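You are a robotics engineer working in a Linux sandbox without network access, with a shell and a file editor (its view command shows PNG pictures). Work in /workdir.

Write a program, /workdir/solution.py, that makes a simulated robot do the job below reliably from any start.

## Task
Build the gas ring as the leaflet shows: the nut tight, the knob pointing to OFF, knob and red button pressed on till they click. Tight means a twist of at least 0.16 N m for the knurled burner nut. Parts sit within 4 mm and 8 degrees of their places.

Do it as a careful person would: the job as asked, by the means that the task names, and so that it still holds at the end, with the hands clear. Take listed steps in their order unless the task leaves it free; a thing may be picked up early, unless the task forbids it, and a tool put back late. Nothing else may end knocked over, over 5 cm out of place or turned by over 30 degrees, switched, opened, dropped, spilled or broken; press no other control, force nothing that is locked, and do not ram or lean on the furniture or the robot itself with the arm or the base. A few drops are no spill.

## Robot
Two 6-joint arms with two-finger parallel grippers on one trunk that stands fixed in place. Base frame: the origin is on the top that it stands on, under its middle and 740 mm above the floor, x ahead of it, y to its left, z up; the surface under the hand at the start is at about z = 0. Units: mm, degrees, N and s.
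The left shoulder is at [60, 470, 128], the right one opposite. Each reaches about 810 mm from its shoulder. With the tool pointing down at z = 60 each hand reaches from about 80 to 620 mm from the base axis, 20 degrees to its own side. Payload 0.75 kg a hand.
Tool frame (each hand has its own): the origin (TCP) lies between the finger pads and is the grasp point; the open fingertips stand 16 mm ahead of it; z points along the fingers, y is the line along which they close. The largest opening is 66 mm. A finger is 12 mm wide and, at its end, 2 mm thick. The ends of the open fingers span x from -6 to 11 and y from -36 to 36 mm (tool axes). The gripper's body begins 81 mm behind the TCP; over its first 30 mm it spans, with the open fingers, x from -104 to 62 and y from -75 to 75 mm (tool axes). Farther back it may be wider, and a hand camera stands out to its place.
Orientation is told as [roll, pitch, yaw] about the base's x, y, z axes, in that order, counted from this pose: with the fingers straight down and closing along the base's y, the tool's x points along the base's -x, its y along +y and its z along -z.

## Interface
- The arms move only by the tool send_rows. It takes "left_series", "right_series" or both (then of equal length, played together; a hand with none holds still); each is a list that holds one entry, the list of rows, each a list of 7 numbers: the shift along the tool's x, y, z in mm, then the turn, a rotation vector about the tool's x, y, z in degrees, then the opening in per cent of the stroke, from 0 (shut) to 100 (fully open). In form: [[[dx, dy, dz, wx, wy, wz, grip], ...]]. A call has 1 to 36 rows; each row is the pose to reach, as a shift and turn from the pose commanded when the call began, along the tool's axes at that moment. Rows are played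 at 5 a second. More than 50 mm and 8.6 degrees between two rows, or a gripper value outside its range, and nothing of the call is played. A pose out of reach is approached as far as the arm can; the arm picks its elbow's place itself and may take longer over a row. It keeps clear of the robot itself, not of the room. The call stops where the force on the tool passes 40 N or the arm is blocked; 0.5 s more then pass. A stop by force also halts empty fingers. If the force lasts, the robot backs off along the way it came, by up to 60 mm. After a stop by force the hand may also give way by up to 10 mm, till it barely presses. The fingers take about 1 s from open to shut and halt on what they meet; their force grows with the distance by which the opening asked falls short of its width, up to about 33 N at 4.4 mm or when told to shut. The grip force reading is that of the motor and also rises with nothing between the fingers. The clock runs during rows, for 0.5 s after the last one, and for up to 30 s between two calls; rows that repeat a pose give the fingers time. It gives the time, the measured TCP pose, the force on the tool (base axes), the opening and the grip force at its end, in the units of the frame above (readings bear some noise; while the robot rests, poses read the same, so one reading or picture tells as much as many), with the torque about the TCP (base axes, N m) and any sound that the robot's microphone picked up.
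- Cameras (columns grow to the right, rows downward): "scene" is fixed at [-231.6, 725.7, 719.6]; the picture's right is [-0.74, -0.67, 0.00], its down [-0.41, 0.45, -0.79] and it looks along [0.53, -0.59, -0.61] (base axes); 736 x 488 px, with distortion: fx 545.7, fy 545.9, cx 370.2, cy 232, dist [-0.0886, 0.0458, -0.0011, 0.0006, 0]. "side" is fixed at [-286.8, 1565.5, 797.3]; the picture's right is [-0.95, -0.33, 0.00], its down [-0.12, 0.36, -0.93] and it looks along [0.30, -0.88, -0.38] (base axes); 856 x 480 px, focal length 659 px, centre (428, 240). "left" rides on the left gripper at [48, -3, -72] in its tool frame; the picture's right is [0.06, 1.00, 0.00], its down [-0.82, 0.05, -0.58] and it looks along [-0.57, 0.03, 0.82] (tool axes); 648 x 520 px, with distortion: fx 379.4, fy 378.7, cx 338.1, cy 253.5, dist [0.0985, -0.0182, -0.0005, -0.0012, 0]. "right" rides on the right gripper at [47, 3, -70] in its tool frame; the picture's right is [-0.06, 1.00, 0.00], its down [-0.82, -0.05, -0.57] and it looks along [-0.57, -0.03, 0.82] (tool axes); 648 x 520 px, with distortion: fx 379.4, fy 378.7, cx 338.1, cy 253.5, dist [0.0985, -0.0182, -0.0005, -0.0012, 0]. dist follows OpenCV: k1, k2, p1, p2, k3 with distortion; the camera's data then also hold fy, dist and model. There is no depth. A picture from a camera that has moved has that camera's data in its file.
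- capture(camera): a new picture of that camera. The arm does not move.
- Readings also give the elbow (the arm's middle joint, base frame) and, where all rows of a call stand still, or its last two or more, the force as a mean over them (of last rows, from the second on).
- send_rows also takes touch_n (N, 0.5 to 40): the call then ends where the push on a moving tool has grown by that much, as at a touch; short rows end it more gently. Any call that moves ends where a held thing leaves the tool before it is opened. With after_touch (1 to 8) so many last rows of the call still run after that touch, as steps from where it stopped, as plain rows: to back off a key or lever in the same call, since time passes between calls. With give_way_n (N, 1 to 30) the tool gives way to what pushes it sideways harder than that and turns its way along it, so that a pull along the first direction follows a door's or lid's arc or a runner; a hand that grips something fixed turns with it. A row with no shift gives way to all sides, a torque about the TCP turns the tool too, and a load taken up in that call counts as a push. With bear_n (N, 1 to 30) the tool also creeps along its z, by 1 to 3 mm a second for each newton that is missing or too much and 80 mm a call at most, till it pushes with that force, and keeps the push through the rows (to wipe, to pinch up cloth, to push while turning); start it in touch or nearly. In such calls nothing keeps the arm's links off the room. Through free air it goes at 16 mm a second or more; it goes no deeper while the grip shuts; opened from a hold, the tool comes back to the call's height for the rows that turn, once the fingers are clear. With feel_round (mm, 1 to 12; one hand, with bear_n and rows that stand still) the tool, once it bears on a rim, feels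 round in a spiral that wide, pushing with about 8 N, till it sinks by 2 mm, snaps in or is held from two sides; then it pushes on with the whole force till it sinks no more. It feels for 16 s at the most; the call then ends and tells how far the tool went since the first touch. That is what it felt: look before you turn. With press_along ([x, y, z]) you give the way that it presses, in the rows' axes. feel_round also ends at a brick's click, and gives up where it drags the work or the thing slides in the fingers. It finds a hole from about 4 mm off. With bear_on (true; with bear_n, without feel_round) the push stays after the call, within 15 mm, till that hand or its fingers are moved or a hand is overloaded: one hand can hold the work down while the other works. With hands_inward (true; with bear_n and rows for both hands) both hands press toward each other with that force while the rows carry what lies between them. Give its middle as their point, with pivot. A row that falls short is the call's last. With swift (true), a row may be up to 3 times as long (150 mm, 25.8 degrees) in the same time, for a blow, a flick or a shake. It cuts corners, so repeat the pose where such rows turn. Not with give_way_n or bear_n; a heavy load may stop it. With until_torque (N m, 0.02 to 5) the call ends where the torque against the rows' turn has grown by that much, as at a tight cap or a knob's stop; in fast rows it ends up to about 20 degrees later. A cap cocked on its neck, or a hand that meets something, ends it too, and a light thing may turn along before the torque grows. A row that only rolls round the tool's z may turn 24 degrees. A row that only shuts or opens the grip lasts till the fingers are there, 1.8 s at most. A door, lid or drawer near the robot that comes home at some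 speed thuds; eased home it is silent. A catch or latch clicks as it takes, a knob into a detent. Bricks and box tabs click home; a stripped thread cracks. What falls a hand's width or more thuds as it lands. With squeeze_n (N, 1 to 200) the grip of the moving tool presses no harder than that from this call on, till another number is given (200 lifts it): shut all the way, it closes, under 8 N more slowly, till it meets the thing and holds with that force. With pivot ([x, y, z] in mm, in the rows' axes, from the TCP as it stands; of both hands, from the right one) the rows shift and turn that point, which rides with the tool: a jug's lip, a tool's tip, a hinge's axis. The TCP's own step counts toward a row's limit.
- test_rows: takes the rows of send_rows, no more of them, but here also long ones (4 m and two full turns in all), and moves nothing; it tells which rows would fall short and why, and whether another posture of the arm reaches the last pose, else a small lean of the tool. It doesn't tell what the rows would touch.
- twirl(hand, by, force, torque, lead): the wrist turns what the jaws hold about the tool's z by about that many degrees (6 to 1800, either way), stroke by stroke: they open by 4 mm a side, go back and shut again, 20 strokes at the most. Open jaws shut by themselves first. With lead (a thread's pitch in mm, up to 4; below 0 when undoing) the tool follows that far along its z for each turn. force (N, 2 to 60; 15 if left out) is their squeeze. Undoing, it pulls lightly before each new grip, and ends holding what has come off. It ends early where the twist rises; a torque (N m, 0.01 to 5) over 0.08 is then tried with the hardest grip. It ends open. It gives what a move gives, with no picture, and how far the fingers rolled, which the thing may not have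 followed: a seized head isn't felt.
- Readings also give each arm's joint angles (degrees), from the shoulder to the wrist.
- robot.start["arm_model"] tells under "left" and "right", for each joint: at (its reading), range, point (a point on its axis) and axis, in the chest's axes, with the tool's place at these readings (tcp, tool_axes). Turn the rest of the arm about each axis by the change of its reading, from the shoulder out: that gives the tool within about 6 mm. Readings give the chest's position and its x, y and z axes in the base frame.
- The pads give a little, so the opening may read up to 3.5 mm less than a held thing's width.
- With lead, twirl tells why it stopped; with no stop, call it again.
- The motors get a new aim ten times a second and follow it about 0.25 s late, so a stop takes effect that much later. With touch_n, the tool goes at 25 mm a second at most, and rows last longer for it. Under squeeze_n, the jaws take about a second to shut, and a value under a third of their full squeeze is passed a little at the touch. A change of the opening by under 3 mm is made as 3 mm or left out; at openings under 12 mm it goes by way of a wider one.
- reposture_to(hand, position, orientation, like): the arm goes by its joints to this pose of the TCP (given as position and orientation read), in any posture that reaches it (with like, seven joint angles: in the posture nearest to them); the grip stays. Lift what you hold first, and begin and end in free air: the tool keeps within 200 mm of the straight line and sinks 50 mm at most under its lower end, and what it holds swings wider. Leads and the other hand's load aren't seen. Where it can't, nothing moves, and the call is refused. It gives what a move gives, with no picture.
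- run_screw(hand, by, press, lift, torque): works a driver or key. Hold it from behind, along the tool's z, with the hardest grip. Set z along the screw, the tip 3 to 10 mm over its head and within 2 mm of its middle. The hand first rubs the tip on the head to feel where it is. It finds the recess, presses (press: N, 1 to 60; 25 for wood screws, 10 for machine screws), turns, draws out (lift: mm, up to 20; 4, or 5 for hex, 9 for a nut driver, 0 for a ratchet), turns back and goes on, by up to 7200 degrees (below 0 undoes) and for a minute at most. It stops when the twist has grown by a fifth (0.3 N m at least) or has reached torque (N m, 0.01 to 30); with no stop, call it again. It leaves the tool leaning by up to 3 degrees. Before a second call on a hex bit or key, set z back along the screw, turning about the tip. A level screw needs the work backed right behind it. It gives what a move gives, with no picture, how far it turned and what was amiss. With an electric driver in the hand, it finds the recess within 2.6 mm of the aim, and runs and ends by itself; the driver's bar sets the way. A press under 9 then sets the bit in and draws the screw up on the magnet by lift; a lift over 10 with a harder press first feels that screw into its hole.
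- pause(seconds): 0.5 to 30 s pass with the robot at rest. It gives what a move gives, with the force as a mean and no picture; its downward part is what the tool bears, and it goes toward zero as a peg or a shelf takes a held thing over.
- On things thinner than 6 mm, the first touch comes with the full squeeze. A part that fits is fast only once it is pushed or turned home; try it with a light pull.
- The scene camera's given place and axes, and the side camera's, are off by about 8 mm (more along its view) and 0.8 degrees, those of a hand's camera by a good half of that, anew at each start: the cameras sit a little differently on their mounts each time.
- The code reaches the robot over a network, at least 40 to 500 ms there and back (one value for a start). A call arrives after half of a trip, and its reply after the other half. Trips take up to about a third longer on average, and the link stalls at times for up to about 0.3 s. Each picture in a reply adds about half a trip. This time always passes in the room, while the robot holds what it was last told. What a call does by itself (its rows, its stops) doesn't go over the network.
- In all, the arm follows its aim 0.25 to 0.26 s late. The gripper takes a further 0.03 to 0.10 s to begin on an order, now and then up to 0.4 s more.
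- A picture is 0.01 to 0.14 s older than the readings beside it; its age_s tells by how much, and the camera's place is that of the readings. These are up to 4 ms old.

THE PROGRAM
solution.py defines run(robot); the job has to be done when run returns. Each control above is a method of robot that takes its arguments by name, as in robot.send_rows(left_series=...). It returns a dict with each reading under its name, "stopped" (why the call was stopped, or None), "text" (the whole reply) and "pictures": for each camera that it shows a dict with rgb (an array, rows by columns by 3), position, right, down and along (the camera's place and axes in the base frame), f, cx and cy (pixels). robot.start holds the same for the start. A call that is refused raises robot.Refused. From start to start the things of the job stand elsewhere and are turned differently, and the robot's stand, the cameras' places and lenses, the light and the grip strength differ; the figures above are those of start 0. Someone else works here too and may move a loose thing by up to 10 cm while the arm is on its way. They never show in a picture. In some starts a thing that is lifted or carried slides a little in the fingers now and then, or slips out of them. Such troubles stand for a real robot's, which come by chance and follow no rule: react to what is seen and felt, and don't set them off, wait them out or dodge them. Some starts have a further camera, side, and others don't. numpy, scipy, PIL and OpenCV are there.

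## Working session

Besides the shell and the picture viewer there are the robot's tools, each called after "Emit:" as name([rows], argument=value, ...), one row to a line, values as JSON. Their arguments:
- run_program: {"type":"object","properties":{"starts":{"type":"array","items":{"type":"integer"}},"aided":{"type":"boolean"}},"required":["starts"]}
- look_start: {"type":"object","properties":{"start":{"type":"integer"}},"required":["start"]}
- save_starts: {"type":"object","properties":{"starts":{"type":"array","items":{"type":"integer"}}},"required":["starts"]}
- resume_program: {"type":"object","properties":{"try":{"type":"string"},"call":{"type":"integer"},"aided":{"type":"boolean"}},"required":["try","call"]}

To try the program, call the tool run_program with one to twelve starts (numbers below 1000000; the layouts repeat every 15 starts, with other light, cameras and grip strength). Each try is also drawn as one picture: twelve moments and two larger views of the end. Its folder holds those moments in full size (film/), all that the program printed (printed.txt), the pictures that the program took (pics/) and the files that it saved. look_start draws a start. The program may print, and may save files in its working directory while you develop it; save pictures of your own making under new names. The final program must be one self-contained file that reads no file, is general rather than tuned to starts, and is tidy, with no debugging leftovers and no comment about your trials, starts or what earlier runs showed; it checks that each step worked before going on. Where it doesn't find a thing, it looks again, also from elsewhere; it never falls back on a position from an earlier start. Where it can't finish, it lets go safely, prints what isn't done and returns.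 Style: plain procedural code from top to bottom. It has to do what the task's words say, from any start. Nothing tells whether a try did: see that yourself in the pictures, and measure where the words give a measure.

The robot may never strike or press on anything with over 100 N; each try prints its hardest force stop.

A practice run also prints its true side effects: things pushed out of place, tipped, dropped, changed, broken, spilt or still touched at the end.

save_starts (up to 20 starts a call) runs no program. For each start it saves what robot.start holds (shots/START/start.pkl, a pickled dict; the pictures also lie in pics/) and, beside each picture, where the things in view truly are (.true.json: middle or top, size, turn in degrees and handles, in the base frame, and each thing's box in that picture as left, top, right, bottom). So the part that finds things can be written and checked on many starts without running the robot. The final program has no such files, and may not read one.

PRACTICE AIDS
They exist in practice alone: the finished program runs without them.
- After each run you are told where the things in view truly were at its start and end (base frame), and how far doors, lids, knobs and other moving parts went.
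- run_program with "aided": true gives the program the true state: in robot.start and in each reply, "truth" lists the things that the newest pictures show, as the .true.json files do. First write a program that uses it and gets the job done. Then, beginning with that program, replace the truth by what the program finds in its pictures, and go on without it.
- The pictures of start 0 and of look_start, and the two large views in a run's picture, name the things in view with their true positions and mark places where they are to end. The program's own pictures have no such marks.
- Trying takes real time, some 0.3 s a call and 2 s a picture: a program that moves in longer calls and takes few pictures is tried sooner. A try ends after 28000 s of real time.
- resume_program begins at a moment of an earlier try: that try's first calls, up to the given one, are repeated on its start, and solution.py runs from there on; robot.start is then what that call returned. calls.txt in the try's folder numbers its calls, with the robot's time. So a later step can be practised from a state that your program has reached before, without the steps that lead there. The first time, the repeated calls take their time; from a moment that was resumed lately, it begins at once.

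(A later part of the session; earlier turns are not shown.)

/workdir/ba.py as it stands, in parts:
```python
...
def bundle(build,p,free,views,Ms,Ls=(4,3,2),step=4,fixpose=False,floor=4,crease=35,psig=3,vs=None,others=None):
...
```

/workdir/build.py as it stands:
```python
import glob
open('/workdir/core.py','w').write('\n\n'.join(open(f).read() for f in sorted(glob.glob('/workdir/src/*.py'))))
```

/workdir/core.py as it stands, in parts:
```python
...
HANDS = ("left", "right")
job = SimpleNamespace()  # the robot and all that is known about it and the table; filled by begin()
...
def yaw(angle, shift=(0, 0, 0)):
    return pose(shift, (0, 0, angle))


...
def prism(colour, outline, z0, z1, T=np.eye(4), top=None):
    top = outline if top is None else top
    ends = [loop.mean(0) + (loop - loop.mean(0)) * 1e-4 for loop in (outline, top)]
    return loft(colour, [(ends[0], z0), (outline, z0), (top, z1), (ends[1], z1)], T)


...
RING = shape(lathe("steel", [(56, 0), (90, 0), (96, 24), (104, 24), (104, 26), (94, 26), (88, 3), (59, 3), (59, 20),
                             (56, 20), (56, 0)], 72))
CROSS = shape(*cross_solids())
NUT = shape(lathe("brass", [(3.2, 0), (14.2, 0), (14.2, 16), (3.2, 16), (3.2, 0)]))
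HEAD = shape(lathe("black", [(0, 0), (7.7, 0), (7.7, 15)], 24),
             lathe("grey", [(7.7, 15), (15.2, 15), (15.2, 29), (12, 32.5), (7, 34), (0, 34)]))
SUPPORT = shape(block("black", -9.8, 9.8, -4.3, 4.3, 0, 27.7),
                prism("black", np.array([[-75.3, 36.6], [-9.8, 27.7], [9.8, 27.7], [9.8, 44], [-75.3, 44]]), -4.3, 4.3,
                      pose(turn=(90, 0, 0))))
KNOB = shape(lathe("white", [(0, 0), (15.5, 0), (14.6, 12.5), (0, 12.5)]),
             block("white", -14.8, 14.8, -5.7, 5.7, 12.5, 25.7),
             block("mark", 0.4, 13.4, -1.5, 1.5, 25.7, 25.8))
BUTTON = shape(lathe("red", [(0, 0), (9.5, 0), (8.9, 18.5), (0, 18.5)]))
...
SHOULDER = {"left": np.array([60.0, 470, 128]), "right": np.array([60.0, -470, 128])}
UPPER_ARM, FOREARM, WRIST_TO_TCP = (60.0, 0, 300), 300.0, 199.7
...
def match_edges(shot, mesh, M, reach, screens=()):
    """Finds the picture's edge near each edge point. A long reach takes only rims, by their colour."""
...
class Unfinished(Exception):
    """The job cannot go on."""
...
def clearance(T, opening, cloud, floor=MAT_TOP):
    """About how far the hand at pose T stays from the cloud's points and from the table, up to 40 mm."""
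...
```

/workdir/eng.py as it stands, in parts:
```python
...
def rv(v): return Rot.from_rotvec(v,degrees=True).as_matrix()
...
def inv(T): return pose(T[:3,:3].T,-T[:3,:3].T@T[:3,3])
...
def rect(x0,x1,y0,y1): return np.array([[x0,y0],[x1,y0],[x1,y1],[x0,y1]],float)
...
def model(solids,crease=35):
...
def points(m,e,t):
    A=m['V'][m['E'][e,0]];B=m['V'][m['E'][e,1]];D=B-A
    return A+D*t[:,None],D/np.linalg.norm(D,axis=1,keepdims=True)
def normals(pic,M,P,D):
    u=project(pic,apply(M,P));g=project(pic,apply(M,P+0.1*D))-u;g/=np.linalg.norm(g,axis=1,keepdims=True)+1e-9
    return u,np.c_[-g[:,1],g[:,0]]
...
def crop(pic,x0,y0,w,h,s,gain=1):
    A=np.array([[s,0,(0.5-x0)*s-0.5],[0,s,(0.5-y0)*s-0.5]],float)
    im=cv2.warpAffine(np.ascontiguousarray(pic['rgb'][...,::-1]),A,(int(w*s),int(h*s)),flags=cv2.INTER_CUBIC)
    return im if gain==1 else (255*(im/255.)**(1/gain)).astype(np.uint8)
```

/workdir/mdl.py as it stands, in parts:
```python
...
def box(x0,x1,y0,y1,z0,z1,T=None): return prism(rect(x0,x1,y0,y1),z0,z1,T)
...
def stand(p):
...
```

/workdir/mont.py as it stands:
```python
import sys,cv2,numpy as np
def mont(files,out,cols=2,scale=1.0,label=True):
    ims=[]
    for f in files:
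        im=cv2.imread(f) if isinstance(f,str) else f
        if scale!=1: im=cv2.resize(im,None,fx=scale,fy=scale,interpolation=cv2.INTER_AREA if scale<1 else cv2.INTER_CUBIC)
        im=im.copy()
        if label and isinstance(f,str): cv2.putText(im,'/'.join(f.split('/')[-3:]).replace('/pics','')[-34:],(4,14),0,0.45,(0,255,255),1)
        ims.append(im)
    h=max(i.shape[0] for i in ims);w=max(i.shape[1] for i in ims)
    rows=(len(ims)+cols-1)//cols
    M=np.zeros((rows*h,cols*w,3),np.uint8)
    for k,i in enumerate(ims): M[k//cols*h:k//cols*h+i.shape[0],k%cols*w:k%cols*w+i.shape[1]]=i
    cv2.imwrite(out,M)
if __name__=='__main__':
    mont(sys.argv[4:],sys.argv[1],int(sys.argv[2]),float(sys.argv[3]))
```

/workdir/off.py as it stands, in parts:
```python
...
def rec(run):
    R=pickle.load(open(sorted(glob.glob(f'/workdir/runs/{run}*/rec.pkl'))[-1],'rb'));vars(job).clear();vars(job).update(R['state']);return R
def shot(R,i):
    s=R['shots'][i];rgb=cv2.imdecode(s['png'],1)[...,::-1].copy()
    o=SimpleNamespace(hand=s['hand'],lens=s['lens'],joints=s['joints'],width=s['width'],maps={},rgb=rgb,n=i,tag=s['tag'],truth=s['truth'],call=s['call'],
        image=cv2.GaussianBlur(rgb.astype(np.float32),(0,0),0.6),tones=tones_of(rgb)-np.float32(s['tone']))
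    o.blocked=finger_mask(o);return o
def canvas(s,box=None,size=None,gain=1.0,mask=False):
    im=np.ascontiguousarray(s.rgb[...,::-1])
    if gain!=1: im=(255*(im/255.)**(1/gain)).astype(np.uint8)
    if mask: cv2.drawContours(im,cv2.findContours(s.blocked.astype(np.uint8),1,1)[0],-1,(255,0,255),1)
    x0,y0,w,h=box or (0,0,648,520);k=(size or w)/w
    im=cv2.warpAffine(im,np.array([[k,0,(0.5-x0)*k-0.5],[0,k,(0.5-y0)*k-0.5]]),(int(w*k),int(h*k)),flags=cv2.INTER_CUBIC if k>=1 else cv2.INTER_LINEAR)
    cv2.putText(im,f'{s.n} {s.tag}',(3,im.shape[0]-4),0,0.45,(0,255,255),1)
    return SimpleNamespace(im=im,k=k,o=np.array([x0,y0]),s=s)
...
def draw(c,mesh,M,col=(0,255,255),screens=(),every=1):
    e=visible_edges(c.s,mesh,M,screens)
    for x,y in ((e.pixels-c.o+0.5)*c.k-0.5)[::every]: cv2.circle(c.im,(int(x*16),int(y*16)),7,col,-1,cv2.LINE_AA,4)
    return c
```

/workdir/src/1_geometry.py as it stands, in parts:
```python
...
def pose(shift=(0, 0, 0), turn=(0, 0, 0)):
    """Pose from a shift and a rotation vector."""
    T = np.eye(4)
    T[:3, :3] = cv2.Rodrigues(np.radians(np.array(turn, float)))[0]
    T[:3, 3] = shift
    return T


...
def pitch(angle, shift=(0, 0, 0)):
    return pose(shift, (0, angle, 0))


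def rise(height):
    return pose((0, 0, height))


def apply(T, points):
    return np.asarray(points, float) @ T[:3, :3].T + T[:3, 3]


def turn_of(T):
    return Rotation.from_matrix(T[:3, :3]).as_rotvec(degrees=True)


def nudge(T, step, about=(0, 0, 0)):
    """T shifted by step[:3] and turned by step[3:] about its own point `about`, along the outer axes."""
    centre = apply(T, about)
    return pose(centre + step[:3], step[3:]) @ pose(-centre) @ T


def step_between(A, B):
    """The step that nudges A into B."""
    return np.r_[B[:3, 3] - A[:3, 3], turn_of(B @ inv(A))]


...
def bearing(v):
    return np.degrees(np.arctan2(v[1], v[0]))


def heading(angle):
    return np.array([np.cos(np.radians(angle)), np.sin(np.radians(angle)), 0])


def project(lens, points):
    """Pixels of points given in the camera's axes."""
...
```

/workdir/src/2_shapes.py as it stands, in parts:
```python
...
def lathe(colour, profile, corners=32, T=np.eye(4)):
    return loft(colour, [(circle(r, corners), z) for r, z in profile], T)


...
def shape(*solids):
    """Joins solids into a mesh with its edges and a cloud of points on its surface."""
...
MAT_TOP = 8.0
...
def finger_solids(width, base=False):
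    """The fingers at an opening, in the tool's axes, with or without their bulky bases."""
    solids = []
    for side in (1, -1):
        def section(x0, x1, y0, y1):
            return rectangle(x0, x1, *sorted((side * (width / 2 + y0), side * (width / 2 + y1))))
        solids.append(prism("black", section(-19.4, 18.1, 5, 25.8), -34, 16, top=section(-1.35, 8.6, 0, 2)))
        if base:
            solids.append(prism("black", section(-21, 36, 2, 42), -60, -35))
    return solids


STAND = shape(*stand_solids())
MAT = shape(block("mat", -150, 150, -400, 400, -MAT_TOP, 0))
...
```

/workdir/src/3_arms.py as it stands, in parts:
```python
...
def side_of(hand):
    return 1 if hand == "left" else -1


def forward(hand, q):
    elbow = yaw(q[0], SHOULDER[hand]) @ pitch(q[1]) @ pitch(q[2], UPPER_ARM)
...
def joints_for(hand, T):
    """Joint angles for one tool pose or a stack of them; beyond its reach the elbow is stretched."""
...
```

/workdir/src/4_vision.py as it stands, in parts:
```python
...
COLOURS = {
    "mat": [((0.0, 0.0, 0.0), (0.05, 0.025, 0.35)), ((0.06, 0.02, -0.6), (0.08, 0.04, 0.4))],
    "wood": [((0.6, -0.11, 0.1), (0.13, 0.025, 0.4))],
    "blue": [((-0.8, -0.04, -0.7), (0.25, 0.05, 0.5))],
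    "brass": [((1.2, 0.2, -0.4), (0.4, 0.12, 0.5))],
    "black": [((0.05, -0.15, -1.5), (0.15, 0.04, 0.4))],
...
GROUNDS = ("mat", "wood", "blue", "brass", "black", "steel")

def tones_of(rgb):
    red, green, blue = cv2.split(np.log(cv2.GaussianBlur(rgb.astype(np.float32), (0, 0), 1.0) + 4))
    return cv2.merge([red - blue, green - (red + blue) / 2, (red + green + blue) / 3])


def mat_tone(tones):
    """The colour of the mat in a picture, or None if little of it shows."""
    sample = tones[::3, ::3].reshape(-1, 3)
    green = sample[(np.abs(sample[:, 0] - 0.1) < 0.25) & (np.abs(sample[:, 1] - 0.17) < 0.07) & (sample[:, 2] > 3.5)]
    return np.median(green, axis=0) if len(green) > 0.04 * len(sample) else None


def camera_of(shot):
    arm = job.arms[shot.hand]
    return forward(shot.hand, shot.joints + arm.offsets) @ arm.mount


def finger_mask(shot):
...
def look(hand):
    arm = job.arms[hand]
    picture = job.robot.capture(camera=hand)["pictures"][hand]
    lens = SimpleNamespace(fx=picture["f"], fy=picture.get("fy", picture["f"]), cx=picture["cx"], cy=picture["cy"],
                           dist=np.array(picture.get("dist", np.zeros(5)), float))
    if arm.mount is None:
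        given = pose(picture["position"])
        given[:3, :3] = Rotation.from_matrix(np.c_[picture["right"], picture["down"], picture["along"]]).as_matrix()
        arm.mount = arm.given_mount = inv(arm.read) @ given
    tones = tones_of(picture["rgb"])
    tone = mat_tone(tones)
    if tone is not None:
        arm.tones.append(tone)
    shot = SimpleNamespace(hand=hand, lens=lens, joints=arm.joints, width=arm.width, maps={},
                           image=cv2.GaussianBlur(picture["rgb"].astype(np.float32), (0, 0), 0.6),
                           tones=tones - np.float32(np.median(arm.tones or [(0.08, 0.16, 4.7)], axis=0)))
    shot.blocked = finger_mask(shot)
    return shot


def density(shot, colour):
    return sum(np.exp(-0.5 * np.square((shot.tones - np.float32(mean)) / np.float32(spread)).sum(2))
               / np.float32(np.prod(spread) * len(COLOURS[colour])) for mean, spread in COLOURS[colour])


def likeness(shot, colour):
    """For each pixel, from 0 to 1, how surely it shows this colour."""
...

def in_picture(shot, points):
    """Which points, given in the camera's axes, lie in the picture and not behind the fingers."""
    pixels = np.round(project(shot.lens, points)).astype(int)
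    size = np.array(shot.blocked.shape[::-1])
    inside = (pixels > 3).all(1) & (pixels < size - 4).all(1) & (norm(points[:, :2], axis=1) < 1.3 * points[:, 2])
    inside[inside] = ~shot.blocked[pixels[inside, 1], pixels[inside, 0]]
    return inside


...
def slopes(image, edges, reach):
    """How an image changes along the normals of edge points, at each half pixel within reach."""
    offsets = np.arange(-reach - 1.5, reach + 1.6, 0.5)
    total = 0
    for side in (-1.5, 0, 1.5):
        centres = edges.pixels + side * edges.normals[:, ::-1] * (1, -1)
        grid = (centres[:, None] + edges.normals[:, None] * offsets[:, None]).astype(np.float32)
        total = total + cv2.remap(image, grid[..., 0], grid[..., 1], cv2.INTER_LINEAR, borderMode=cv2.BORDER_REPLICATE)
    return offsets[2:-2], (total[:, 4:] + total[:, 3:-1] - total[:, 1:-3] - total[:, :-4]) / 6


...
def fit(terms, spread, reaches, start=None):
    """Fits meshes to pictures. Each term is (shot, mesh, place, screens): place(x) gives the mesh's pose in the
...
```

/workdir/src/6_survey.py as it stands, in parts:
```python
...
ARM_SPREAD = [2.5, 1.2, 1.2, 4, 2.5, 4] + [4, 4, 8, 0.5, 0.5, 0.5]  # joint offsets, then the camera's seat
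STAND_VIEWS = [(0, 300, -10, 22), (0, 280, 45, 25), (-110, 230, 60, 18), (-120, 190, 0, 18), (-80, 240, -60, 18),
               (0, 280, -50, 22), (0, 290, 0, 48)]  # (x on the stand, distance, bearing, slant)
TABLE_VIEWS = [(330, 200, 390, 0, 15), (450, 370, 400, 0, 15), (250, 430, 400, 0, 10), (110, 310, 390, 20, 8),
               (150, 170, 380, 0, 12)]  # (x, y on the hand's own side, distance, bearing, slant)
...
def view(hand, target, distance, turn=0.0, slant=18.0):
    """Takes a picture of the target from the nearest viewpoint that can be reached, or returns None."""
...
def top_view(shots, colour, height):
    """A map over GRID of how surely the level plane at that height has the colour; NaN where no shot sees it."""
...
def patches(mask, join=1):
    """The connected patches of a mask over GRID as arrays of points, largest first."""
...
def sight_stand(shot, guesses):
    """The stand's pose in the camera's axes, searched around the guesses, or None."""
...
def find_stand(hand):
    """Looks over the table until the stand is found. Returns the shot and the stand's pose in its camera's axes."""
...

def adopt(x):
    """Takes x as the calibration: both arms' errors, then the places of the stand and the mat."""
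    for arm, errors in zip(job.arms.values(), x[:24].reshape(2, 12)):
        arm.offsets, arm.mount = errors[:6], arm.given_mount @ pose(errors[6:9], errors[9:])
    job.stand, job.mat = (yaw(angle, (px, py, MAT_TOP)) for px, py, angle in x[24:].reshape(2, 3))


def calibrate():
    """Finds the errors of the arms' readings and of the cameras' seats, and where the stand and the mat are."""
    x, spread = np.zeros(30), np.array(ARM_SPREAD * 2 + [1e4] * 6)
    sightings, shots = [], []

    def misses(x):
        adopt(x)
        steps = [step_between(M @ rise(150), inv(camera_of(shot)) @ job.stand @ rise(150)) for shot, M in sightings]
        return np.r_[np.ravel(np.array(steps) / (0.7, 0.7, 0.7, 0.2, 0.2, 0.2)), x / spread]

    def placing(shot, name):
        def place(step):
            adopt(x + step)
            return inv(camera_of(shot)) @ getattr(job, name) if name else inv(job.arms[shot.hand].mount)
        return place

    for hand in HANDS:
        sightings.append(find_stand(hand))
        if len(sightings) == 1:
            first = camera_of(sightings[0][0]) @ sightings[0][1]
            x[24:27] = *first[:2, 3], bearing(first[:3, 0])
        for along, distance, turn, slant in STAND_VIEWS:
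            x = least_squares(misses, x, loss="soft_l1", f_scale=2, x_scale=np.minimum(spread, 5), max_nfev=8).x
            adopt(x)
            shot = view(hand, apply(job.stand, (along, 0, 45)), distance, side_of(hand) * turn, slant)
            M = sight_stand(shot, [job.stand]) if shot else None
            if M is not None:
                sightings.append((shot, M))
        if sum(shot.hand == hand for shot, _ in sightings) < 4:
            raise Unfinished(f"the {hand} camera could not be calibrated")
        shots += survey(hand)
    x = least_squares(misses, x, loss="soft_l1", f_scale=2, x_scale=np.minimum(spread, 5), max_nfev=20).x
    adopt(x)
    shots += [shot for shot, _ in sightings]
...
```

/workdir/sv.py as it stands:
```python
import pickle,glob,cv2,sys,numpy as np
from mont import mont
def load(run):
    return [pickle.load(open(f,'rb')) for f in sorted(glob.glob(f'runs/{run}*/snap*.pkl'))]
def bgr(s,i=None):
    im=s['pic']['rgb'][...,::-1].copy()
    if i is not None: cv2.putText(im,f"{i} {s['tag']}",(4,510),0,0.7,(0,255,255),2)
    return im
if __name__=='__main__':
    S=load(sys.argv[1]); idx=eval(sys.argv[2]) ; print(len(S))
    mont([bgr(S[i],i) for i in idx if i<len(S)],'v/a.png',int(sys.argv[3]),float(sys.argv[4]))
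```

```bash
cd /workdir; export OMP_NUM_THREADS=1; cat > t2.py <<'E'
from off import *
import re
D=pickle.load(open(glob.glob('runs/010*/probe.pkl')[0],'rb'));B=[];Pl=[];why={}
for P,t in D:
    m=re.search(r'\(row (\d+): ([^;]*);',t)
    if not m: continue
    why[m[2]]=why.get(m[2],0)+1;k=int(m[1])-1
    if 'body' not in m[2] or k==0: continue
    T=P[k].copy();T[:3,3]=(P[k][:3,3]+P[k-1][:3,3])/2
    (B if norm(P[-1][:2,3]-SHOULDER['left'][:2])<80 else Pl).append(T)
print(why,len(B),len(Pl));B=np.array(B);Pl=np.array(Pl)
up=B[np.abs(B[:,2,2])>0.999]
r=norm(up[:,:2,3]-SHOULDER['left'][:2],axis=1);q=joints_for('left',up);o=np.argsort(q[:,5])
print(np.c_[q[o,5],r[o],up[o,2,3],q[o,2]].round().astype(int)[::2].tolist())
up=Pl[np.abs(Pl[:,2,2])>0.999];a=[bearing(apply(inv(T),(0,0,0))) for T in up]
print(sorted(np.c_[a,norm(up[:,:2,3],axis=1),up[:,2,3]].round().astype(int).tolist()))
pickle.dump((B,Pl),open('v/keep.pkl','wb'))
E
python t2.py
```

```text
{"the arm would meet the robot's body": 456, 'joint 1 at its end (1 is at the shoulder)': 1, 'joint 6 at its end (1 is at the shoulder)': 16, 'joint 5 at its end (1 is at the shoulder)': 1} 366 88
[[-138, 168, 20, 155], [-136, 154, 32, 156], [-132, 168, 28, 154], [-127, 168, 13, 155], [-123, 175, 17, 154], [-117, 146, 92, 150], [-114, 174, 37, 152], [-106, 174, 35, 152], [-102, 90, 126, 149], [-102, 174, 36, 152], [-99, 174, 19, 153], [-98, 168, 37, 153], [-97, 174, 38, 152], [-93, 175, 24, 153], [-91, 160, 22, 156], [-85, 168, 39, 153], [-78, 168, 24, 154], [-66, 175, 37, 152], [-65, 174, 37, 152], [-63, 174, 39, 151], [-56, 168, 37, 153], [-47, 161, 15, 156], [-40, 160, 39, 153], [-37, 160, 30, 155], [-33, 146, 28, 157], [-24, 146, 40, 156], [-15, 146, 36, 156], [-12, 140, 16, 160], [-10, 140, 36, 157], [-5, 168, 14, 155],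 [-2, 126, 26, 161], [1, 132, 26, 160], [4, 132, 13, 161], [9, 132, 22, 161], [11, 126, 39, 159], [15, 140, 36, 158], [19, 146, 34, 156], [22, 154, 15, 157], [30, 146, 29, 157], [37, 160, 29, 155], [40, 167, 16, 155], [46, 160, 32, 155], [47, 160, 18, 156], [54, 161, 31, 155], [56, 168, 39, 153], [63, 167, 24, 154], [71, 174, 23, 153], [72, 174, 22, 153], [78, 168, 34, 153], [90, 160, 19, 156], [91, 174, 30, 152], [101, 147, 77, 151], [107, 174, 39, 151], [111, 174, 24, 153], [118, 175, 40, 151], [119, 90, 116, 151], [125, 175, 13, 154], [125, 182, 17, 153], [139, 168, 14, 155], [145, 154, 24, 157]]
[[-142, 84, 33], [-140, 56, 127], [-137, 84, 38], [-117, 98, 27], [-117, 98, 37], [-114, 98, 26], [-100, 98, 29], [-92, 98, 16], [-92, 98, 35], [-84, 104, 22], [-83, 98, 20], [-39, 84, 25], [-14, 63, 72], [-4, 76, 32], [17, 62, 34], [42, 90, 26], [80, 76, 117], [91, 98, 23], [95, 104, 15], [108, 97, 25], [122, 98, 20], [123, 105, 18], [125, 98, 19], [139, 76, 38], [148, 76, 26], [148, 97, 35], [156, 97, 24], [162, 132, 20], [172, 119, 13], [176, 118, 22]]
```

```bash
cd /workdir; export OMP_NUM_THREADS=1; cat > t3.py <<'E'
from off import *
B,Pl=pickle.load(open('v/keep.pkl','rb'));A=np.r_[B,Pl];nb=len(B)
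C=np.r_[np.tile(SHOULDER['left'][:2],(nb,1)),np.zeros((len(Pl),2))]
def gap(p,A,C,isb):
    S=p[:20].reshape(5,4);c=np.r_[S[:,:3],S[:,:3]*(1,-1,1)];r=np.r_[S[:,3],S[:,3]]
    W=np.einsum('nij,kj->nki',A[:,:3,:3],c)+A[:,None,:3,3];rad=norm(W[...,:2]-C[:,None],axis=2);z=W[...,2]
    cyl=lambda R,H:np.hypot(np.maximum(rad-R,0),np.maximum(z-H,0))+np.minimum(np.maximum(rad-R,z-H),0)
    d=np.where(isb[:,None],np.minimum(cyl(p[20],p[21]),cyl(p[22],p[23])),np.minimum(cyl(p[24],p[25]),cyl(p[26],1000)))
    return (d-r).min(1)
isb=np.arange(len(A))<nb;rng=np.random.default_rng(0);res=[]
p0=np.array([3,36,10,12, 0,50,-35,25, -80,0,-95,25, 45,0,-85,25, 0,55,-90,25, 105,20,65,130,50,45,20.])
for k in range(25):
    s=least_squares(lambda p:np.r_[gap(p,A,C,isb),(p-p0)/30],p0+rng.normal(size=27)*8,loss='soft_l1',f_scale=3);res.append((s.cost,s.x,s.fun[:len(A)]))
res.sort(key=lambda r:r[0])
for c,x,f in res[:3]: print(round(c),x[:20].reshape(5,4).round().tolist(),x[20:].round(),np.percentile(f,[0,2,10,50,90,98,100]))
E
python t3.py
```

```text
3409 [[-1.0, 33.0, -6.0, -21.0], [1.0, 40.0, -74.0, -11.0], [-101.0, -28.0, -92.0, -28.0], [42.0, 0.0, -87.0, -20.0], [-2.0, 49.0, -95.0, -11.0]] [148. 121.  98. 151.  86. 106.  53.] [-19.68 -13.18  -6.76   0.12   6.19  11.74  27.04]
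3581 [[-0.0, 27.0, -1.0, 21.0], [2.0, 40.0, -42.0, 30.0], [-81.0, -17.0, -98.0, 33.0], [34.0, -0.0, -102.0, 38.0], [-1.0, 44.0, -85.0, 38.0]] [104.  80.  56. 109.  44.  47.   3.] [-23.76 -13.04  -7.69   0.18   5.93  10.01  31.7 ]
3721 [[-2.0, 27.0, -5.0, -31.0], [0.0, 39.0, -50.0, -24.0], [-104.0, -29.0, -121.0, -37.0], [8.0, -17.0, -72.0, -20.0], [-2.0, 32.0, -83.0, -11.0]] [162. 110. 144. 150.  98. 100.  62.] [-17.22 -11.66  -7.19  -0.06   6.81  13.49  29.37]
```

```bash
cd /workdir; export OMP_NUM_THREADS=1; python - <<'E'
s=open('src/4_vision.py').read()
a=s.index('def tones_of(');b=s.index('def mat_tone(')
s=s[:a]+'''TONE_LOW, TONE_STEP, TONE_COUNT = np.array([-1.5, -0.8, -2.6]), np.array([0.03, 0.015, 0.15]), (128, 96, 26)


def colour_tables():
    """For each colour and each cell of the tone space, how surely that tone shows the colour."""
    cells = TONE_LOW + TONE_STEP * (np.indices(TONE_COUNT).reshape(3, -1).T + 0.5)
    density = {colour: sum(np.exp(-0.5 * np.square((cells - mean) / spread).sum(1)) / np.prod(spread)
                           for mean, spread in clusters) / len(clusters) for colour, clusters in COLOURS.items()}
    grounds = sum(density[colour] for colour in GROUNDS) + 1
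    return {colour: np.float32(own / (grounds + (0 if colour in GROUNDS else own))) for colour, own in density.items()}


COLOUR_TABLES = colour_tables()


'''+s[a:]
a=s.index('    shot = SimpleNamespace(hand=hand');b=s.index('def in_picture(')
s=s[:a]+'''    shot = SimpleNamespace(hand=hand, lens=lens, joints=arm.joints, width=arm.width,
                           image=cv2.GaussianBlur(picture["rgb"], (0, 0), 0.6),
                           cells=tone_cells(tones - np.median(arm.tones or [(0.08, 0.16, 4.7)], axis=0)))
    shot.blocked = finger_mask(shot)
    return shot


def likeness(shot, colour):
    """For each pixel, from 0 to 1, how surely it shows this colour."""
    return COLOUR_TABLES[colour][shot.cells]


'''+s[b:]
s=s.replace('def camera_of(','''def tone_cells(tones):
    cells = np.moveaxis(((tones - TONE_LOW) / TONE_STEP).astype(np.int32), -1, 0)
    return np.ravel_multi_index(cells, TONE_COUNT, mode="clip").astype(np.int32)


def camera_of(''')
s=s.replace('''        total = total + cv2.remap(image, grid[..., 0], grid[..., 1], cv2.INTER_LINEAR, borderMode=cv2.BORDER_REPLICATE)''','''        total = total + np.float32(cv2.remap(image, grid, None, cv2.INTER_LINEAR, borderMode=cv2.BORDER_REPLICATE))''')
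open('src/4_vision.py','w').write(s)
s=open('src/2_shapes.py').read().replace('section(-21, 36, 2, 42), -60, -35)','section(-21, 36, 8, 42), -42, -35)');open('src/2_shapes.py','w').write(s)
s=open('src/6_survey.py').read()
a=s.index('def adopt(')
s=s[:a]+'''def adopt(x):
    """Takes x as the calibration: both arms' errors, then the places of the stand and the mat."""
    for arm, errors in zip(job.arms.values(), x[:24].reshape(2, 12)):
        arm.offsets, arm.mount = errors[:6], arm.given_mount @ pose(errors[6:9], errors[9:])
    job.stand, job.mat = (yaw(angle, (px, py, MAT_TOP)) for px, py, angle in x[24:].reshape(2, 3))
    job.calibration = x


def calibrate_roughly(sightings):
    """Makes the calibration agree with the stand's poses as the cameras saw them."""
    def misses(x):
        adopt(x)
        steps = [step_between(M @ rise(150), inv(camera_of(shot)) @ job.stand @ rise(150)) for shot, M in sightings]
        return np.r_[np.ravel(np.array(steps) / (0.7, 0.7, 0.7, 0.2, 0.2, 0.2)), x / CALIBRATION_SPREAD]
    adopt(least_squares(misses, job.calibration, loss="soft_l1", f_scale=2, max_nfev=12,
                        x_scale=np.minimum(CALIBRATION_SPREAD, 5)).x)


def calibrate_finely(shots):
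    """Makes the calibration agree with the edges of the stand, the mat and the fingers in all shots."""
    green = np.concatenate([patch for patch in patches(top_view(shots, "mat", MAT_TOP) > 0.6) if len(patch) > 300])
    middle, size, angle = cv2.minAreaRect(np.float32(green))
    x = np.r_[job.calibration[:27], middle, (angle + (0 if size[0] < size[1] else 90) + 90) % 180 - 90]
    adopt(x)

    def placing(shot, name):
        def place(step):
            adopt(x + step)
            return inv(camera_of(shot)) @ getattr(job, name) if name else inv(job.arms[shot.hand].mount)
        return place

    terms = [(shot, STAND, placing(shot, "stand"), ()) for shot in shots]
    terms += [(shot, MAT, placing(shot, "mat"), [(STAND, inv(camera_of(shot)) @ job.stand)]) for shot in shots]
    for hand in HANDS:
        for shot in [shot for shot in shots if shot.hand == hand][:3]:
            bare = SimpleNamespace(**{**vars(shot), "blocked": np.zeros_like(shot.blocked)})
            terms.append((bare, shape(*finger_solids(shot.width)), placing(shot, None), ()))
    step, agreement = fit(terms, CALIBRATION_SPREAD, (20, 10, 6, 4, 3, 2))
    adopt(x + step)
    return agreement


def survey(hand):
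    shots = [view(hand, (x, side_of(hand) * y, 10), distance, side_of(hand) * turn, slant)
             for x, y, distance, turn, slant in TABLE_VIEWS]
    return [shot for shot in shots if shot]


def calibrate():
    """Finds the errors of the arms' readings and of the cameras' seats, and where the stand and the mat are."""
    sightings, shots = [], []
    for hand in HANDS:
        sightings.append(find_stand(hand))
        if len(sightings) == 1:
            first = camera_of(sightings[0][0]) @ sightings[0][1]
            adopt(np.r_[np.zeros(24), first[:2, 3], bearing(first[:3, 0]), np.zeros(3)])
        calibrate_roughly(sightings)
        for along, distance, turn, slant in STAND_VIEWS:
            shot = view(hand, apply(job.stand, (along, 0, 45)), distance, side_of(hand) * turn, slant)
            M = sight_stand(shot, [job.stand]) if shot else None
            if M is not None:
                sightings.append((shot, M))
                calibrate_roughly(sightings)
        if sum(shot.hand == hand for shot, _ in sightings) < 4:
            raise Unfinished(f"the {hand} camera could not be calibrated")
        shots += survey(hand)
    shots += [shot for shot, _ in sightings]
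    calibrate_finely(shots)
    return shots
'''
s=s.replace("STAND_VIEWS =","CALIBRATION_SPREAD = np.array(ARM_SPREAD * 2 + [1e4] * 6)\nSTAND_VIEWS =")
open('src/6_survey.py','w').write(s)
s=open('off.py').read().replace("maps={},","").replace("image=cv2.GaussianBlur(rgb.astype(np.float32),(0,0),0.6),tones=tones_of(rgb)-np.float32(s['tone']))","image=cv2.GaussianBlur(rgb,(0,0),0.6),tone=s['tone'],cells=tone_cells(tones_of(rgb)-s['tone']))")
s=s.replace("runs/{run}*/rec.pkl","runs/{run}{\"\" if \"start\" in run else \"*\"}/rec.pkl")
s+='''
def save(run,R): R['state']=dict(vars(job));pickle.dump(R,open(glob.glob(f'/workdir/runs/{run}/rec.pkl')[0],'wb'))
def truths(R,last=False):
    T={}
    for n,l in R['truth'].items():
        for c,t in l: T[(n,tuple(t['centre']))]=t
    return list(T.values())
def calvec():
    x=[]
    for a in job.arms.values(): d=inv(a.given_mount)@a.mount;x+=[*a.offsets,*d[:3,3],*turn_of(d)]
    for T in(job.stand,job.mat): x+=[*T[:2,3],bearing(T[:3,0])]
    return np.array(x)
RUNS=[f'009_start{k}' for k in(1,5,7,8,10,14,18,29,42)]
'''
open('off.py','w').write(s)
E
python build.py; cat > t4.py <<'E'
from off import *
import time
for run in RUNS:
    if run.endswith('t7'): continue
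    R=rec(run);job.calibration=calvec();S=[shot(R,i) for i in range(2,28)];t=time.time();ag=calibrate_finely(S);save(run,R)
    st=[t for t in truths(R) if 'stand' in t['name']][0];Ts=yaw(st['yaw']+90,st['centre'])@pose((28,0,0))
    print(run,'stand err',job.stand[:2,3]-Ts[:2,3],round(bearing(job.stand[:3,0])-st['yaw']-90,1),'mat',job.calibration[27:]-(307,20,0),'agree',(ag[:26,0]*ag[:26,1]).sum()/ag[:26,1].sum()//.01,(ag[26:52,0]*ag[26:52,1]).sum()/ag[26:52,1].sum()//.01,ag[52:,0].mean()//.01,round(time.time()-t))
B,Pl=pickle.load(open('v/keep.pkl','rb'))
for Rr,H,Rc in((105,80,56),(110,60,60),(115,90,60),(105,100,60)):
    c=shape(lathe('x',[(Rr,0),(Rr,H),(Rc,H),(Rc,150)],24,pose((60,470,0)))).cloud[::3]
    print(Rr,H,np.percentile([clearance(T,66,c,-100) for T in B],[0,5,25,50,75,95,100]))
c=shape(lathe('x',[(48,0),(48,50),(22,50),(22,400)],24)).cloud[::3];print(np.percentile([clearance(T,66,c,-100) for T in Pl],[0,5,25,50,75,95,100]))
E
python t4.py
```

```text
009_start1 stand err [2.35 2.82] 0.7 mat [3.9  1.77 0.42] agree 80.0 76.0 56.0 5
009_start5 stand err [3.34 1.49] 0.5 mat [4.55 0.75 0.63] agree 80.0 80.0 64.0 5
009_start8 stand err [-6.06 -0.55] 0.3 mat [-5.05 -0.81  0.29] agree 81.0 76.0 63.0 5
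009_start10 stand err [ 3.13 -2.06] -0.1 mat [ 4.38 -2.25 -0.52] agree 78.0 78.0 63.0 5
009_start14 stand err [-1.27  2.3 ] 0.4 mat [0.05 1.96 0.31] agree 78.0 82.0 55.0 5
009_start18 stand err [-2.36  0.17] 0.0 mat [-1.99  0.97  0.18] agree 77.0 82.0 59.0 5
009_start29 stand err [-1.14  2.2 ] 0.3 mat [-1.3   2.33  0.31] agree 74.0 79.0 68.0 5
009_start42 stand err [-4.38  0.77] 0.2 mat [-2.24  0.22  0.28] agree 78.0 76.0 58.0 5
105 80 [-38.02 -17.    -9.49  -5.78  -0.71   6.22  12.69]
110 60 [-42.14 -17.03  -7.07  -1.44   3.73   9.38  20.22]
115 90 [-42.02 -22.44 -16.83 -12.35  -6.91  -0.69   3.85]
105 100 [-42.02 -20.39 -14.03  -8.38  -4.73   1.89   8.22]
[-59.19 -49.06 -34.94 -19.89  -8.3    1.38   8.13]
```

```bash
cd /workdir; export OMP_NUM_THREADS=1; cat > t5.py <<'E'
from off import *
def grav(h,q):
    "lever arms"
    w=forward(h,q);e=yaw(q[0],SHOULDER[h])@pitch(q[1])@pose(UPPER_ARM);u=heading(q[0]);g=apply(w,(0,0,-110))
    return np.array([((g-SHOULDER[h])@u+(e[:3,3]-SHOULDER[h])@u*0.8)/500,(g-e[:3,3])@u/300,(w[:3,2]@u)])
def cam(s,y):
    q=s.joints+y[:6];q[[1,2,4]]+=y[18:21]*s.g;q=q+y[24:30]*(s.joints-[0,0,90,0,90,0])/100
    el=pose(SHOULDER[s.hand]+y[12:15],y[15:18])@yaw(q[0])@pitch(q[1])@pitch(q[2],np.array(UPPER_ARM)+(0,0,y[21]))
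    return el@yaw(q[3],(0,y[23],FOREARM+y[22]))@pitch(q[4])@yaw(q[5])@rise(WRIST_TO_TCP)@mnt(s,y)
def mnt(s,y): return job.arms[s.hand].given_mount@pose(y[6:9],y[9:12])
opts={'none':[],'base':[(12,15,3)],'base+tilt':[(12,15,3),(15,17,0.5)],'sag':[(18,21,1)],'links':[(21,24,3)],'gain':[(24,30,1)],'base+sag':[(12,15,3),(18,21,1)]}
for run in RUNS[:2]+RUNS[3:5]+RUNS[-1:]:
    R=rec(run);S=[shot(R,i) for i in range(2,28)];obs=[];x0=job.calibration
    for s in S:
        s.g=grav(s.hand,s.joints);C=inv(camera_of(s))
        # free per-view fit, then keep its edge matches
        x,ag=fit([(s,STAND,lambda x:pose(x[:3],x[3:])@C@job.stand,()),(s,MAT,lambda x:pose(x[:3],x[3:])@C@job.mat,[(STAND,C@job.stand)])],[1.5]*3+[.3]*3,(4,3,2))
        for k,(m,T) in enumerate(((STAND,job.stand),(MAT,job.mat))):
            M=pose(x[:3],x[3:])@C@T;e=match_edges(s,m,M,2,[(STAND,C@job.stand)]*k);f=np.nonzero(e.found&(abs(e.offsets)<1))[0][::3]
            if len(f)>5: obs.append((s,k,e.points[f],(e.pixels+e.normals*e.offsets[:,None]*k)[f],e.normals[f]))
    out=[]
    for nm,o in opts.items():
        sp=np.r_[ARM_SPREAD,np.full(18,1e-4)]
        for a,b,v in o: sp[a:b]=v
        sp=np.r_[sp,sp,[1e3]*6];free=sp>1e-3;y0=np.r_[x0[:12],np.zeros(18),x0[12:24],np.zeros(18),x0[24:]]
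        def f(z):
            y=y0.copy();y[free]=z;T=[yaw(a,(p,q,8)) for p,q,a in y[60:].reshape(2,3)]
            return np.r_[np.concatenate([((project(s.lens,apply(inv(cam(s,y[:30] if s.hand=='left' else y[30:60]))@T[k],P))-u)*n).sum(1) for s,k,P,u,n in obs]),(y/sp)[free]]
        z=y0[free]
        for it in range(3):
            r=f(z);J=np.stack([(f(z+0.01*a)-r)/0.01 for a in np.eye(len(z))],1);z=z-np.linalg.lstsq(J,r,rcond=None)[0]
        r=f(z);out.append(f'{nm} {r[:-len(z)].std():.2f}')
        if nm=='base+sag': y=y0.copy();y[free]=z;ex=np.r_[y[12:15],y[18:21],y[42:45],y[48:51],y[63:]]
    print(run,out,'\n  ',ex)
E
python t5.py
```

```text
009_start1 ['none 0.60', 'base 0.53', 'base+tilt 0.51', 'sag 0.56', 'links 0.57', 'gain 0.48', 'base+sag 0.51'] 
   [ -0.14   1.32  -1.    -0.13   0.13  -0.52   0.18  -1.33   0.75  -0.04  -0.59   0.08 310.83  21.91   0.43]
009_start5 ['none 0.59', 'base 0.55', 'base+tilt 0.45', 'sag 0.56', 'links 0.53', 'gain 0.50', 'base+sag 0.53'] 
   [  0.16   0.73  -0.1   -0.2    0.2   -0.08  -0.22  -0.7    5.03   0.    -0.12   0.08 311.43  20.65   0.59]
009_start8 ['none 0.62', 'base 0.55', 'base+tilt 0.51', 'sag 0.57', 'links 0.53', 'gain 0.49', 'base+sag 0.54'] 
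   [  0.13  -0.72   4.6   -0.1   -0.1   -0.18  -0.16   0.75   1.12  -0.03   0.1   -0.27 302.66  19.04   0.22]
009_start10 ['none 0.51', 'base 0.50', 'base+tilt 0.48', 'sag 0.50', 'links 0.45', 'gain 0.43', 'base+sag 0.48'] 
   [ -0.1   -0.16  -2.02  -0.12   0.21  -0.31   0.16   0.12   2.35  -0.07  -0.58   0.28 311.83  18.24  -0.49]
009_start42 ['none 0.60', 'base 0.45', 'base+tilt 0.43', 'sag 0.54', 'links 0.55', 'gain 0.45', 'base+sag 0.43'] 
   [  0.09   1.84  -2.16  -0.14  -0.31  -0.24  -0.12  -1.81   2.74   0.04  -0.59   0.06 304.36  20.21   0.19]
```

```bash
cd /workdir; export OMP_NUM_THREADS=1; cat >> off.py <<'E'
RUNS.remove('009_start7')
def world(p): return apply(job.mat@pose((-307,-20,-8)),p)
def target(R,s):
    "truth of the thing that a tagged close view aimed at"
    C=inv(camera_of(s));c=[t for t in s.truth if t['name'].endswith(s.tag)]
    return min(c,key=lambda t:norm(project(s.lens,apply(C,world(t['centre'])))-(335,135))) if c else None
E
cat > t6.py <<'E'
from off import *
rows={}
for run in RUNS:
    R=rec(run);seen=set()
    for i in range(28,len(R['shots'])):
        s=shot(R,i);t=target(R,s)
        if not t or s.tag in('ring','support'): continue
        if s.tag=='head' and t['tilt']==0 and (run,'h') in seen and (run,tuple(t['centre'])) not in seen: continue
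        if s.tag=='head' and t['tilt']==0: seen|={(run,'h'),(run,tuple(t['centre']))}
        P=apply(inv(camera_of(s)),world(t['centre']));u=project(s.lens,P);w=(max(t['size'])+22)*380/P[2]
        s.tag=run[9:]+f" t{t['tilt']}";rows.setdefault(t['name'],[]).append(canvas(s,(*(u-w/2),w,w),120).im)
ims=[]
for k,v in rows.items(): ims+=v+[np.zeros((120,120,3),np.uint8)]*(-len(v)%16)
mont(ims,'v/a.png',16)
E
python t6.py
```

```text
(no output)
```

View /workdir/v/a.png

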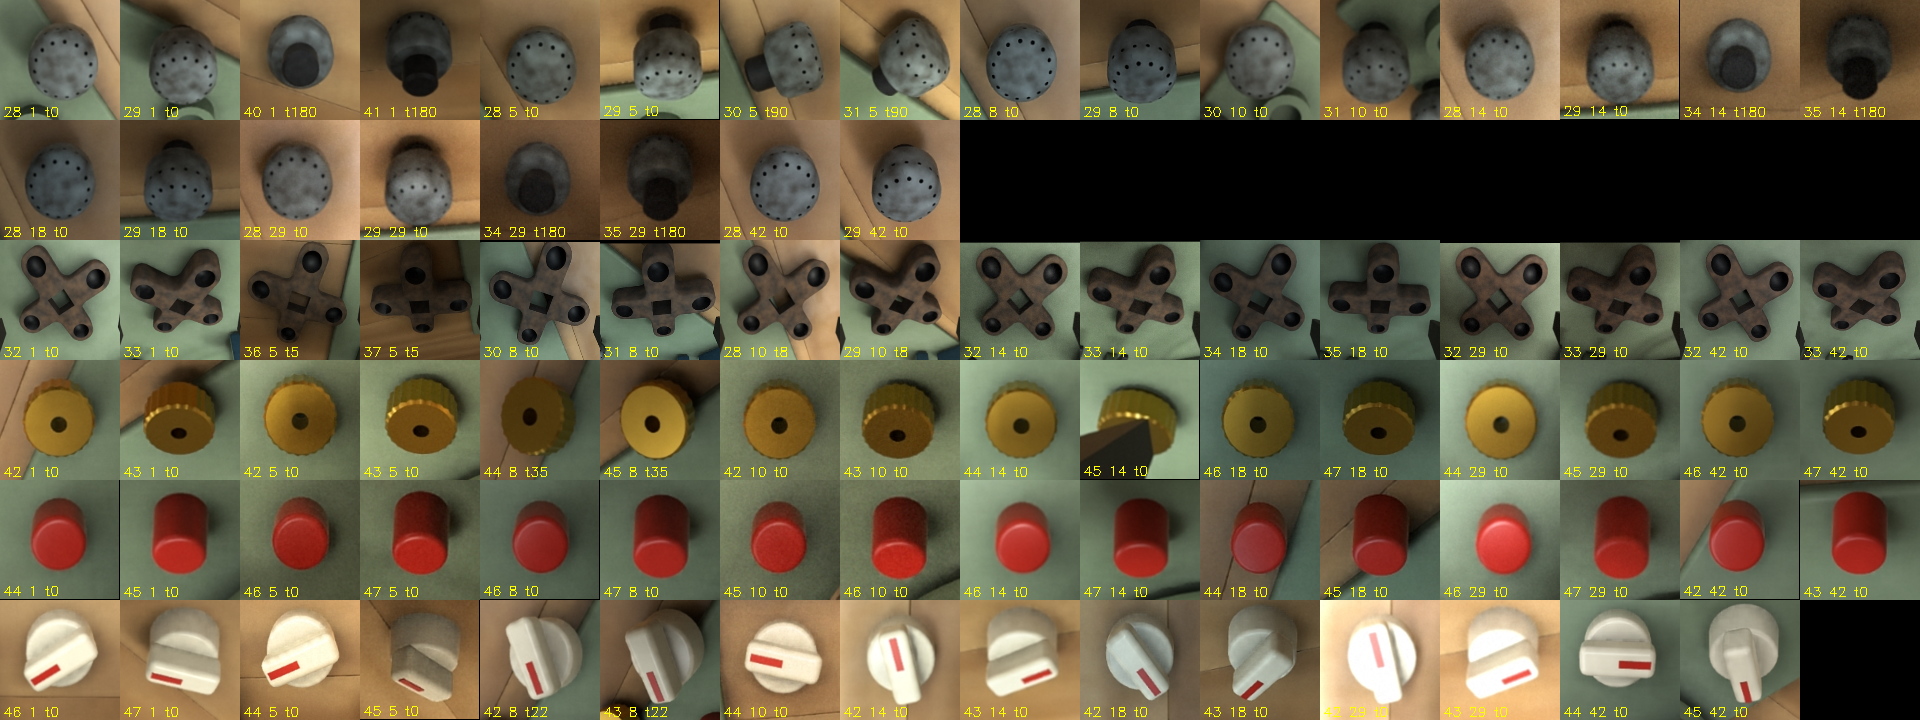

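```bash
cd /workdir; export OMP_NUM_THREADS=1; cat > t7.py <<'E'
from off import *
MESH=dict(head=HEAD,cross=CROSS,nut=NUT,button=BUTTON,knob=KNOB,support=SUPPORT,ring=RING)
out=[]
for run in RUNS:
    R=rec(run);S=[shot(R,i) for i in range(28,len(R['shots']))]
    for a,b in zip(S,S[1:]):
        t=target(R,a)
        if a.tag!=b.tag or t is None or target(R,b) is None or target(R,b)['centre']!=t['centre'] or t['tilt'] not in(0,3,90,180): continue
        m=MESH[a.tag];cands=[yaw(t['yaw']+k)@pitch(t['tilt']*(-1 if a.tag=='support' else 1)) for k in ([0] if a.tag!='knob' and t['tilt']!=90 else [0,90,180,270])];best=None
        for Rm in cands:
            T=pose(world(t['centre']))@Rm@pose(-m.centre);terms=[(s,m,lambda x,C=inv(camera_of(s)):C@nudge(T,x,m.centre),()) for s in(a,b)]
            x,ag=fit(terms,[2,2,2,.3,.3,2],(6,6,5,4,3,3,2));sc=ag[:,0].mean()+(likeness(a,'mat').mean()*0)
            if a.tag=='knob':
                u=project(a.lens,apply(inv(camera_of(a))@nudge(T,x,m.centre),(7,0,25.7))).astype(int);sc+=a.rgb[u[1],u[0]]@[1.,-1,0]/100
            if best is None or sc>best[0]: best=(sc,nudge(T,x,m.centre),x,ag)
        out.append((run,a.tag,t['tilt'],a.n,b.n,best[1],best[2],best[3][:,0].mean()))
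pickle.dump(out,open('v/parts.pkl','wb'))
for tag in MESH:
    o=[v for v in out if v[1]==tag];X=np.array([v[6] for v in o]);print(tag,len(o),'mean',X.mean(0),'sd',X.std(0),'agree',np.percentile([v[7] for v in o],[0,50,100]))
E
python t7.py; cat > t8.py <<'E'
from off import *
import ba,eng
from mdl import NS,box
P=pickle.load(open('v/parts.pkl','rb'))
F=dict(head=(lambda p:[eng.lathe([(0,0),(p.rs0,0),(p.rs,p.z0),(p.r0,p.z0),(p.r1,p.z1),(p.r2,p.z2),(p.r3,p.z3),(p.r4,p.h),(0,p.h)],32)],dict(rs0=7.7,rs=7.7,z0=14,r0=13,z1=16,r1=15,r2=15,z2=27,r3=12,z3=32,r4=7,h=34.)),
 nut=(lambda p:[eng.lathe([(p.ri,0),(p.r0,0),(p.r,p.h),(p.ri,p.h),(p.ri,0)])],dict(ri=3.2,r0=14.2,r=14.2,h=16.)),
 button=(lambda p:[eng.lathe([(0,0),(p.r0,0),(p.r,p.z1),(p.r1,p.h),(0,p.h)])],dict(r0=9.5,r=9.4,z1=17.5,r1=8,h=19.)),
 knob=(lambda p:[eng.lathe([(0,0),(p.r0,0),(p.r,p.hb),(0,p.hb)]),box(-p.L,p.L,-p.w,p.w,p.hb,p.h),(np.c_[eng.rect(p.m0,p.m1,-p.mw,p.mw),np.full(4,p.hm)],np.array([[0,1,2,3]]))],dict(r0=15.5,r=14.6,hb=12.5,L=14.8,w=5.7,h=25.7,m0=.4,m1=13.4,mw=1.5,hm=26.3)),
 support=(lambda p:[eng.prism(np.array([[-p.L,p.h-p.e],[-p.b,p.h-p.k],[p.b,p.h-p.k],[p.b,p.h],[-p.L,p.h]]),-p.w,p.w,eng.pose(eng.rv([90,0,0])))],dict(L=75.3,b=9.8,h=44,e=7.4,k=16.3,w=4.3)))
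ims=[]
for tag,(fn,p) in F.items():
    views=[];Ms=[]
    for run in RUNS:
        R=rec(run);n=0
        for v in P:
            if v[0]==run and v[1]==tag and (n<1 or v[2]>3):
                n+=1
                for i in v[3:5]:
                    s=shot(R,i);views.append(dict(rgb=s.rgb,img=np.float32(s.image),mask=s.blocked,f=s.lens.fx,fy=s.lens.fy,cx=s.lens.cx,cy=s.lens.cy,dist=s.lens.dist));Ms.append(inv(camera_of(s))@v[5])
    b=lambda p:fn(NS(**p));print(tag,len(views),end=' ')
    p,Ms=ba.bundle(b,p,[k for k in p if k!='h'],views,Ms,(4,3,3,2,2),2,vs=(0.05,0.4),floor=3,psig=1,crease=50 if tag in('head',) else 35)
    m=eng.model(b(p),50 if tag=='head' else 35)
    for pic,M in list(zip(views,Ms))[:8]:
        u=eng.project(pic,apply(M,m['V']));c=(u.max(0)+u.min(0))/2;w=(u.max(0)-u.min(0)).max()*1.15;o=c-w/2
        ims.append(eng.draw(eng.crop(pic,*o,w,w,220/w,1.4),m,M,pic,220/w,o,step=w/30))
mont(ims,'v/a.png',8)
E
python t8.py
```

```text
head 32 mean [-0.71 -0.48  0.01  0.   -0.05 -0.07] sd [1.13 0.84 0.65 0.05 0.07 0.3 ] agree [0.51 0.75 0.89]
cross 6 mean [-1.1  -0.38  0.35  0.03 -0.    0.33] sd [0.63 0.56 0.39 0.02 0.04 0.16] agree [0.69 0.82 0.85]
nut 6 mean [-0.54  0.35 -0.55 -0.    0.07  0.11] sd [0.25 0.54 0.61 0.04 0.09 0.11] agree [0.68 0.74 0.79]
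button 8 mean [-0.51  0.52 -0.68  0.05 -0.08 -0.03] sd [0.84 0.47 0.6  0.03 0.06 0.14] agree [0.77 0.89 0.93]
knob 6 mean [-0.32  0.85 -0.93  0.   -0.    0.24] sd [0.88 0.67 0.88 0.03 0.04 1.03] agree [0.46 0.59 0.72]
support 16 mean [-0.72 -0.68 -0.74  0.    0.01  0.26] sd [0.73 0.52 2.48 0.11 0.04 0.31] agree [0.53 0.7  0.78]
ring 8 mean [-1.35  0.91  1.13 -0.06 -0.23 -0.07] sd [1.16 0.42 0.68 0.13 0.09 0.1 ] agree [0.6  0.73 0.78]
head 24 rs0=7.84 rs=7.34 z0=14.34 r0=13.53? z1=14.09 r1=15.30 r2=15.39 z2=27.84 r3=13.10 z3=31.25 r4=9.06 med 0.3
nut 12 ri=3.23 r0=14.27 r=13.94 med 0.45
button 16 r0=9.21 r=8.97 z1=17.99 r1=8.64 med 0.25
knob 12 r0=15.40 r=14.76 hb=13.53 L=15.10 w=5.37 m0=0.39 m1=13.44 mw=1.53 hm=26.74 med 0.44
support 16 L=75.11 b=10.07 e=8.75 k=18.70 w=3.97 med 0.25
```

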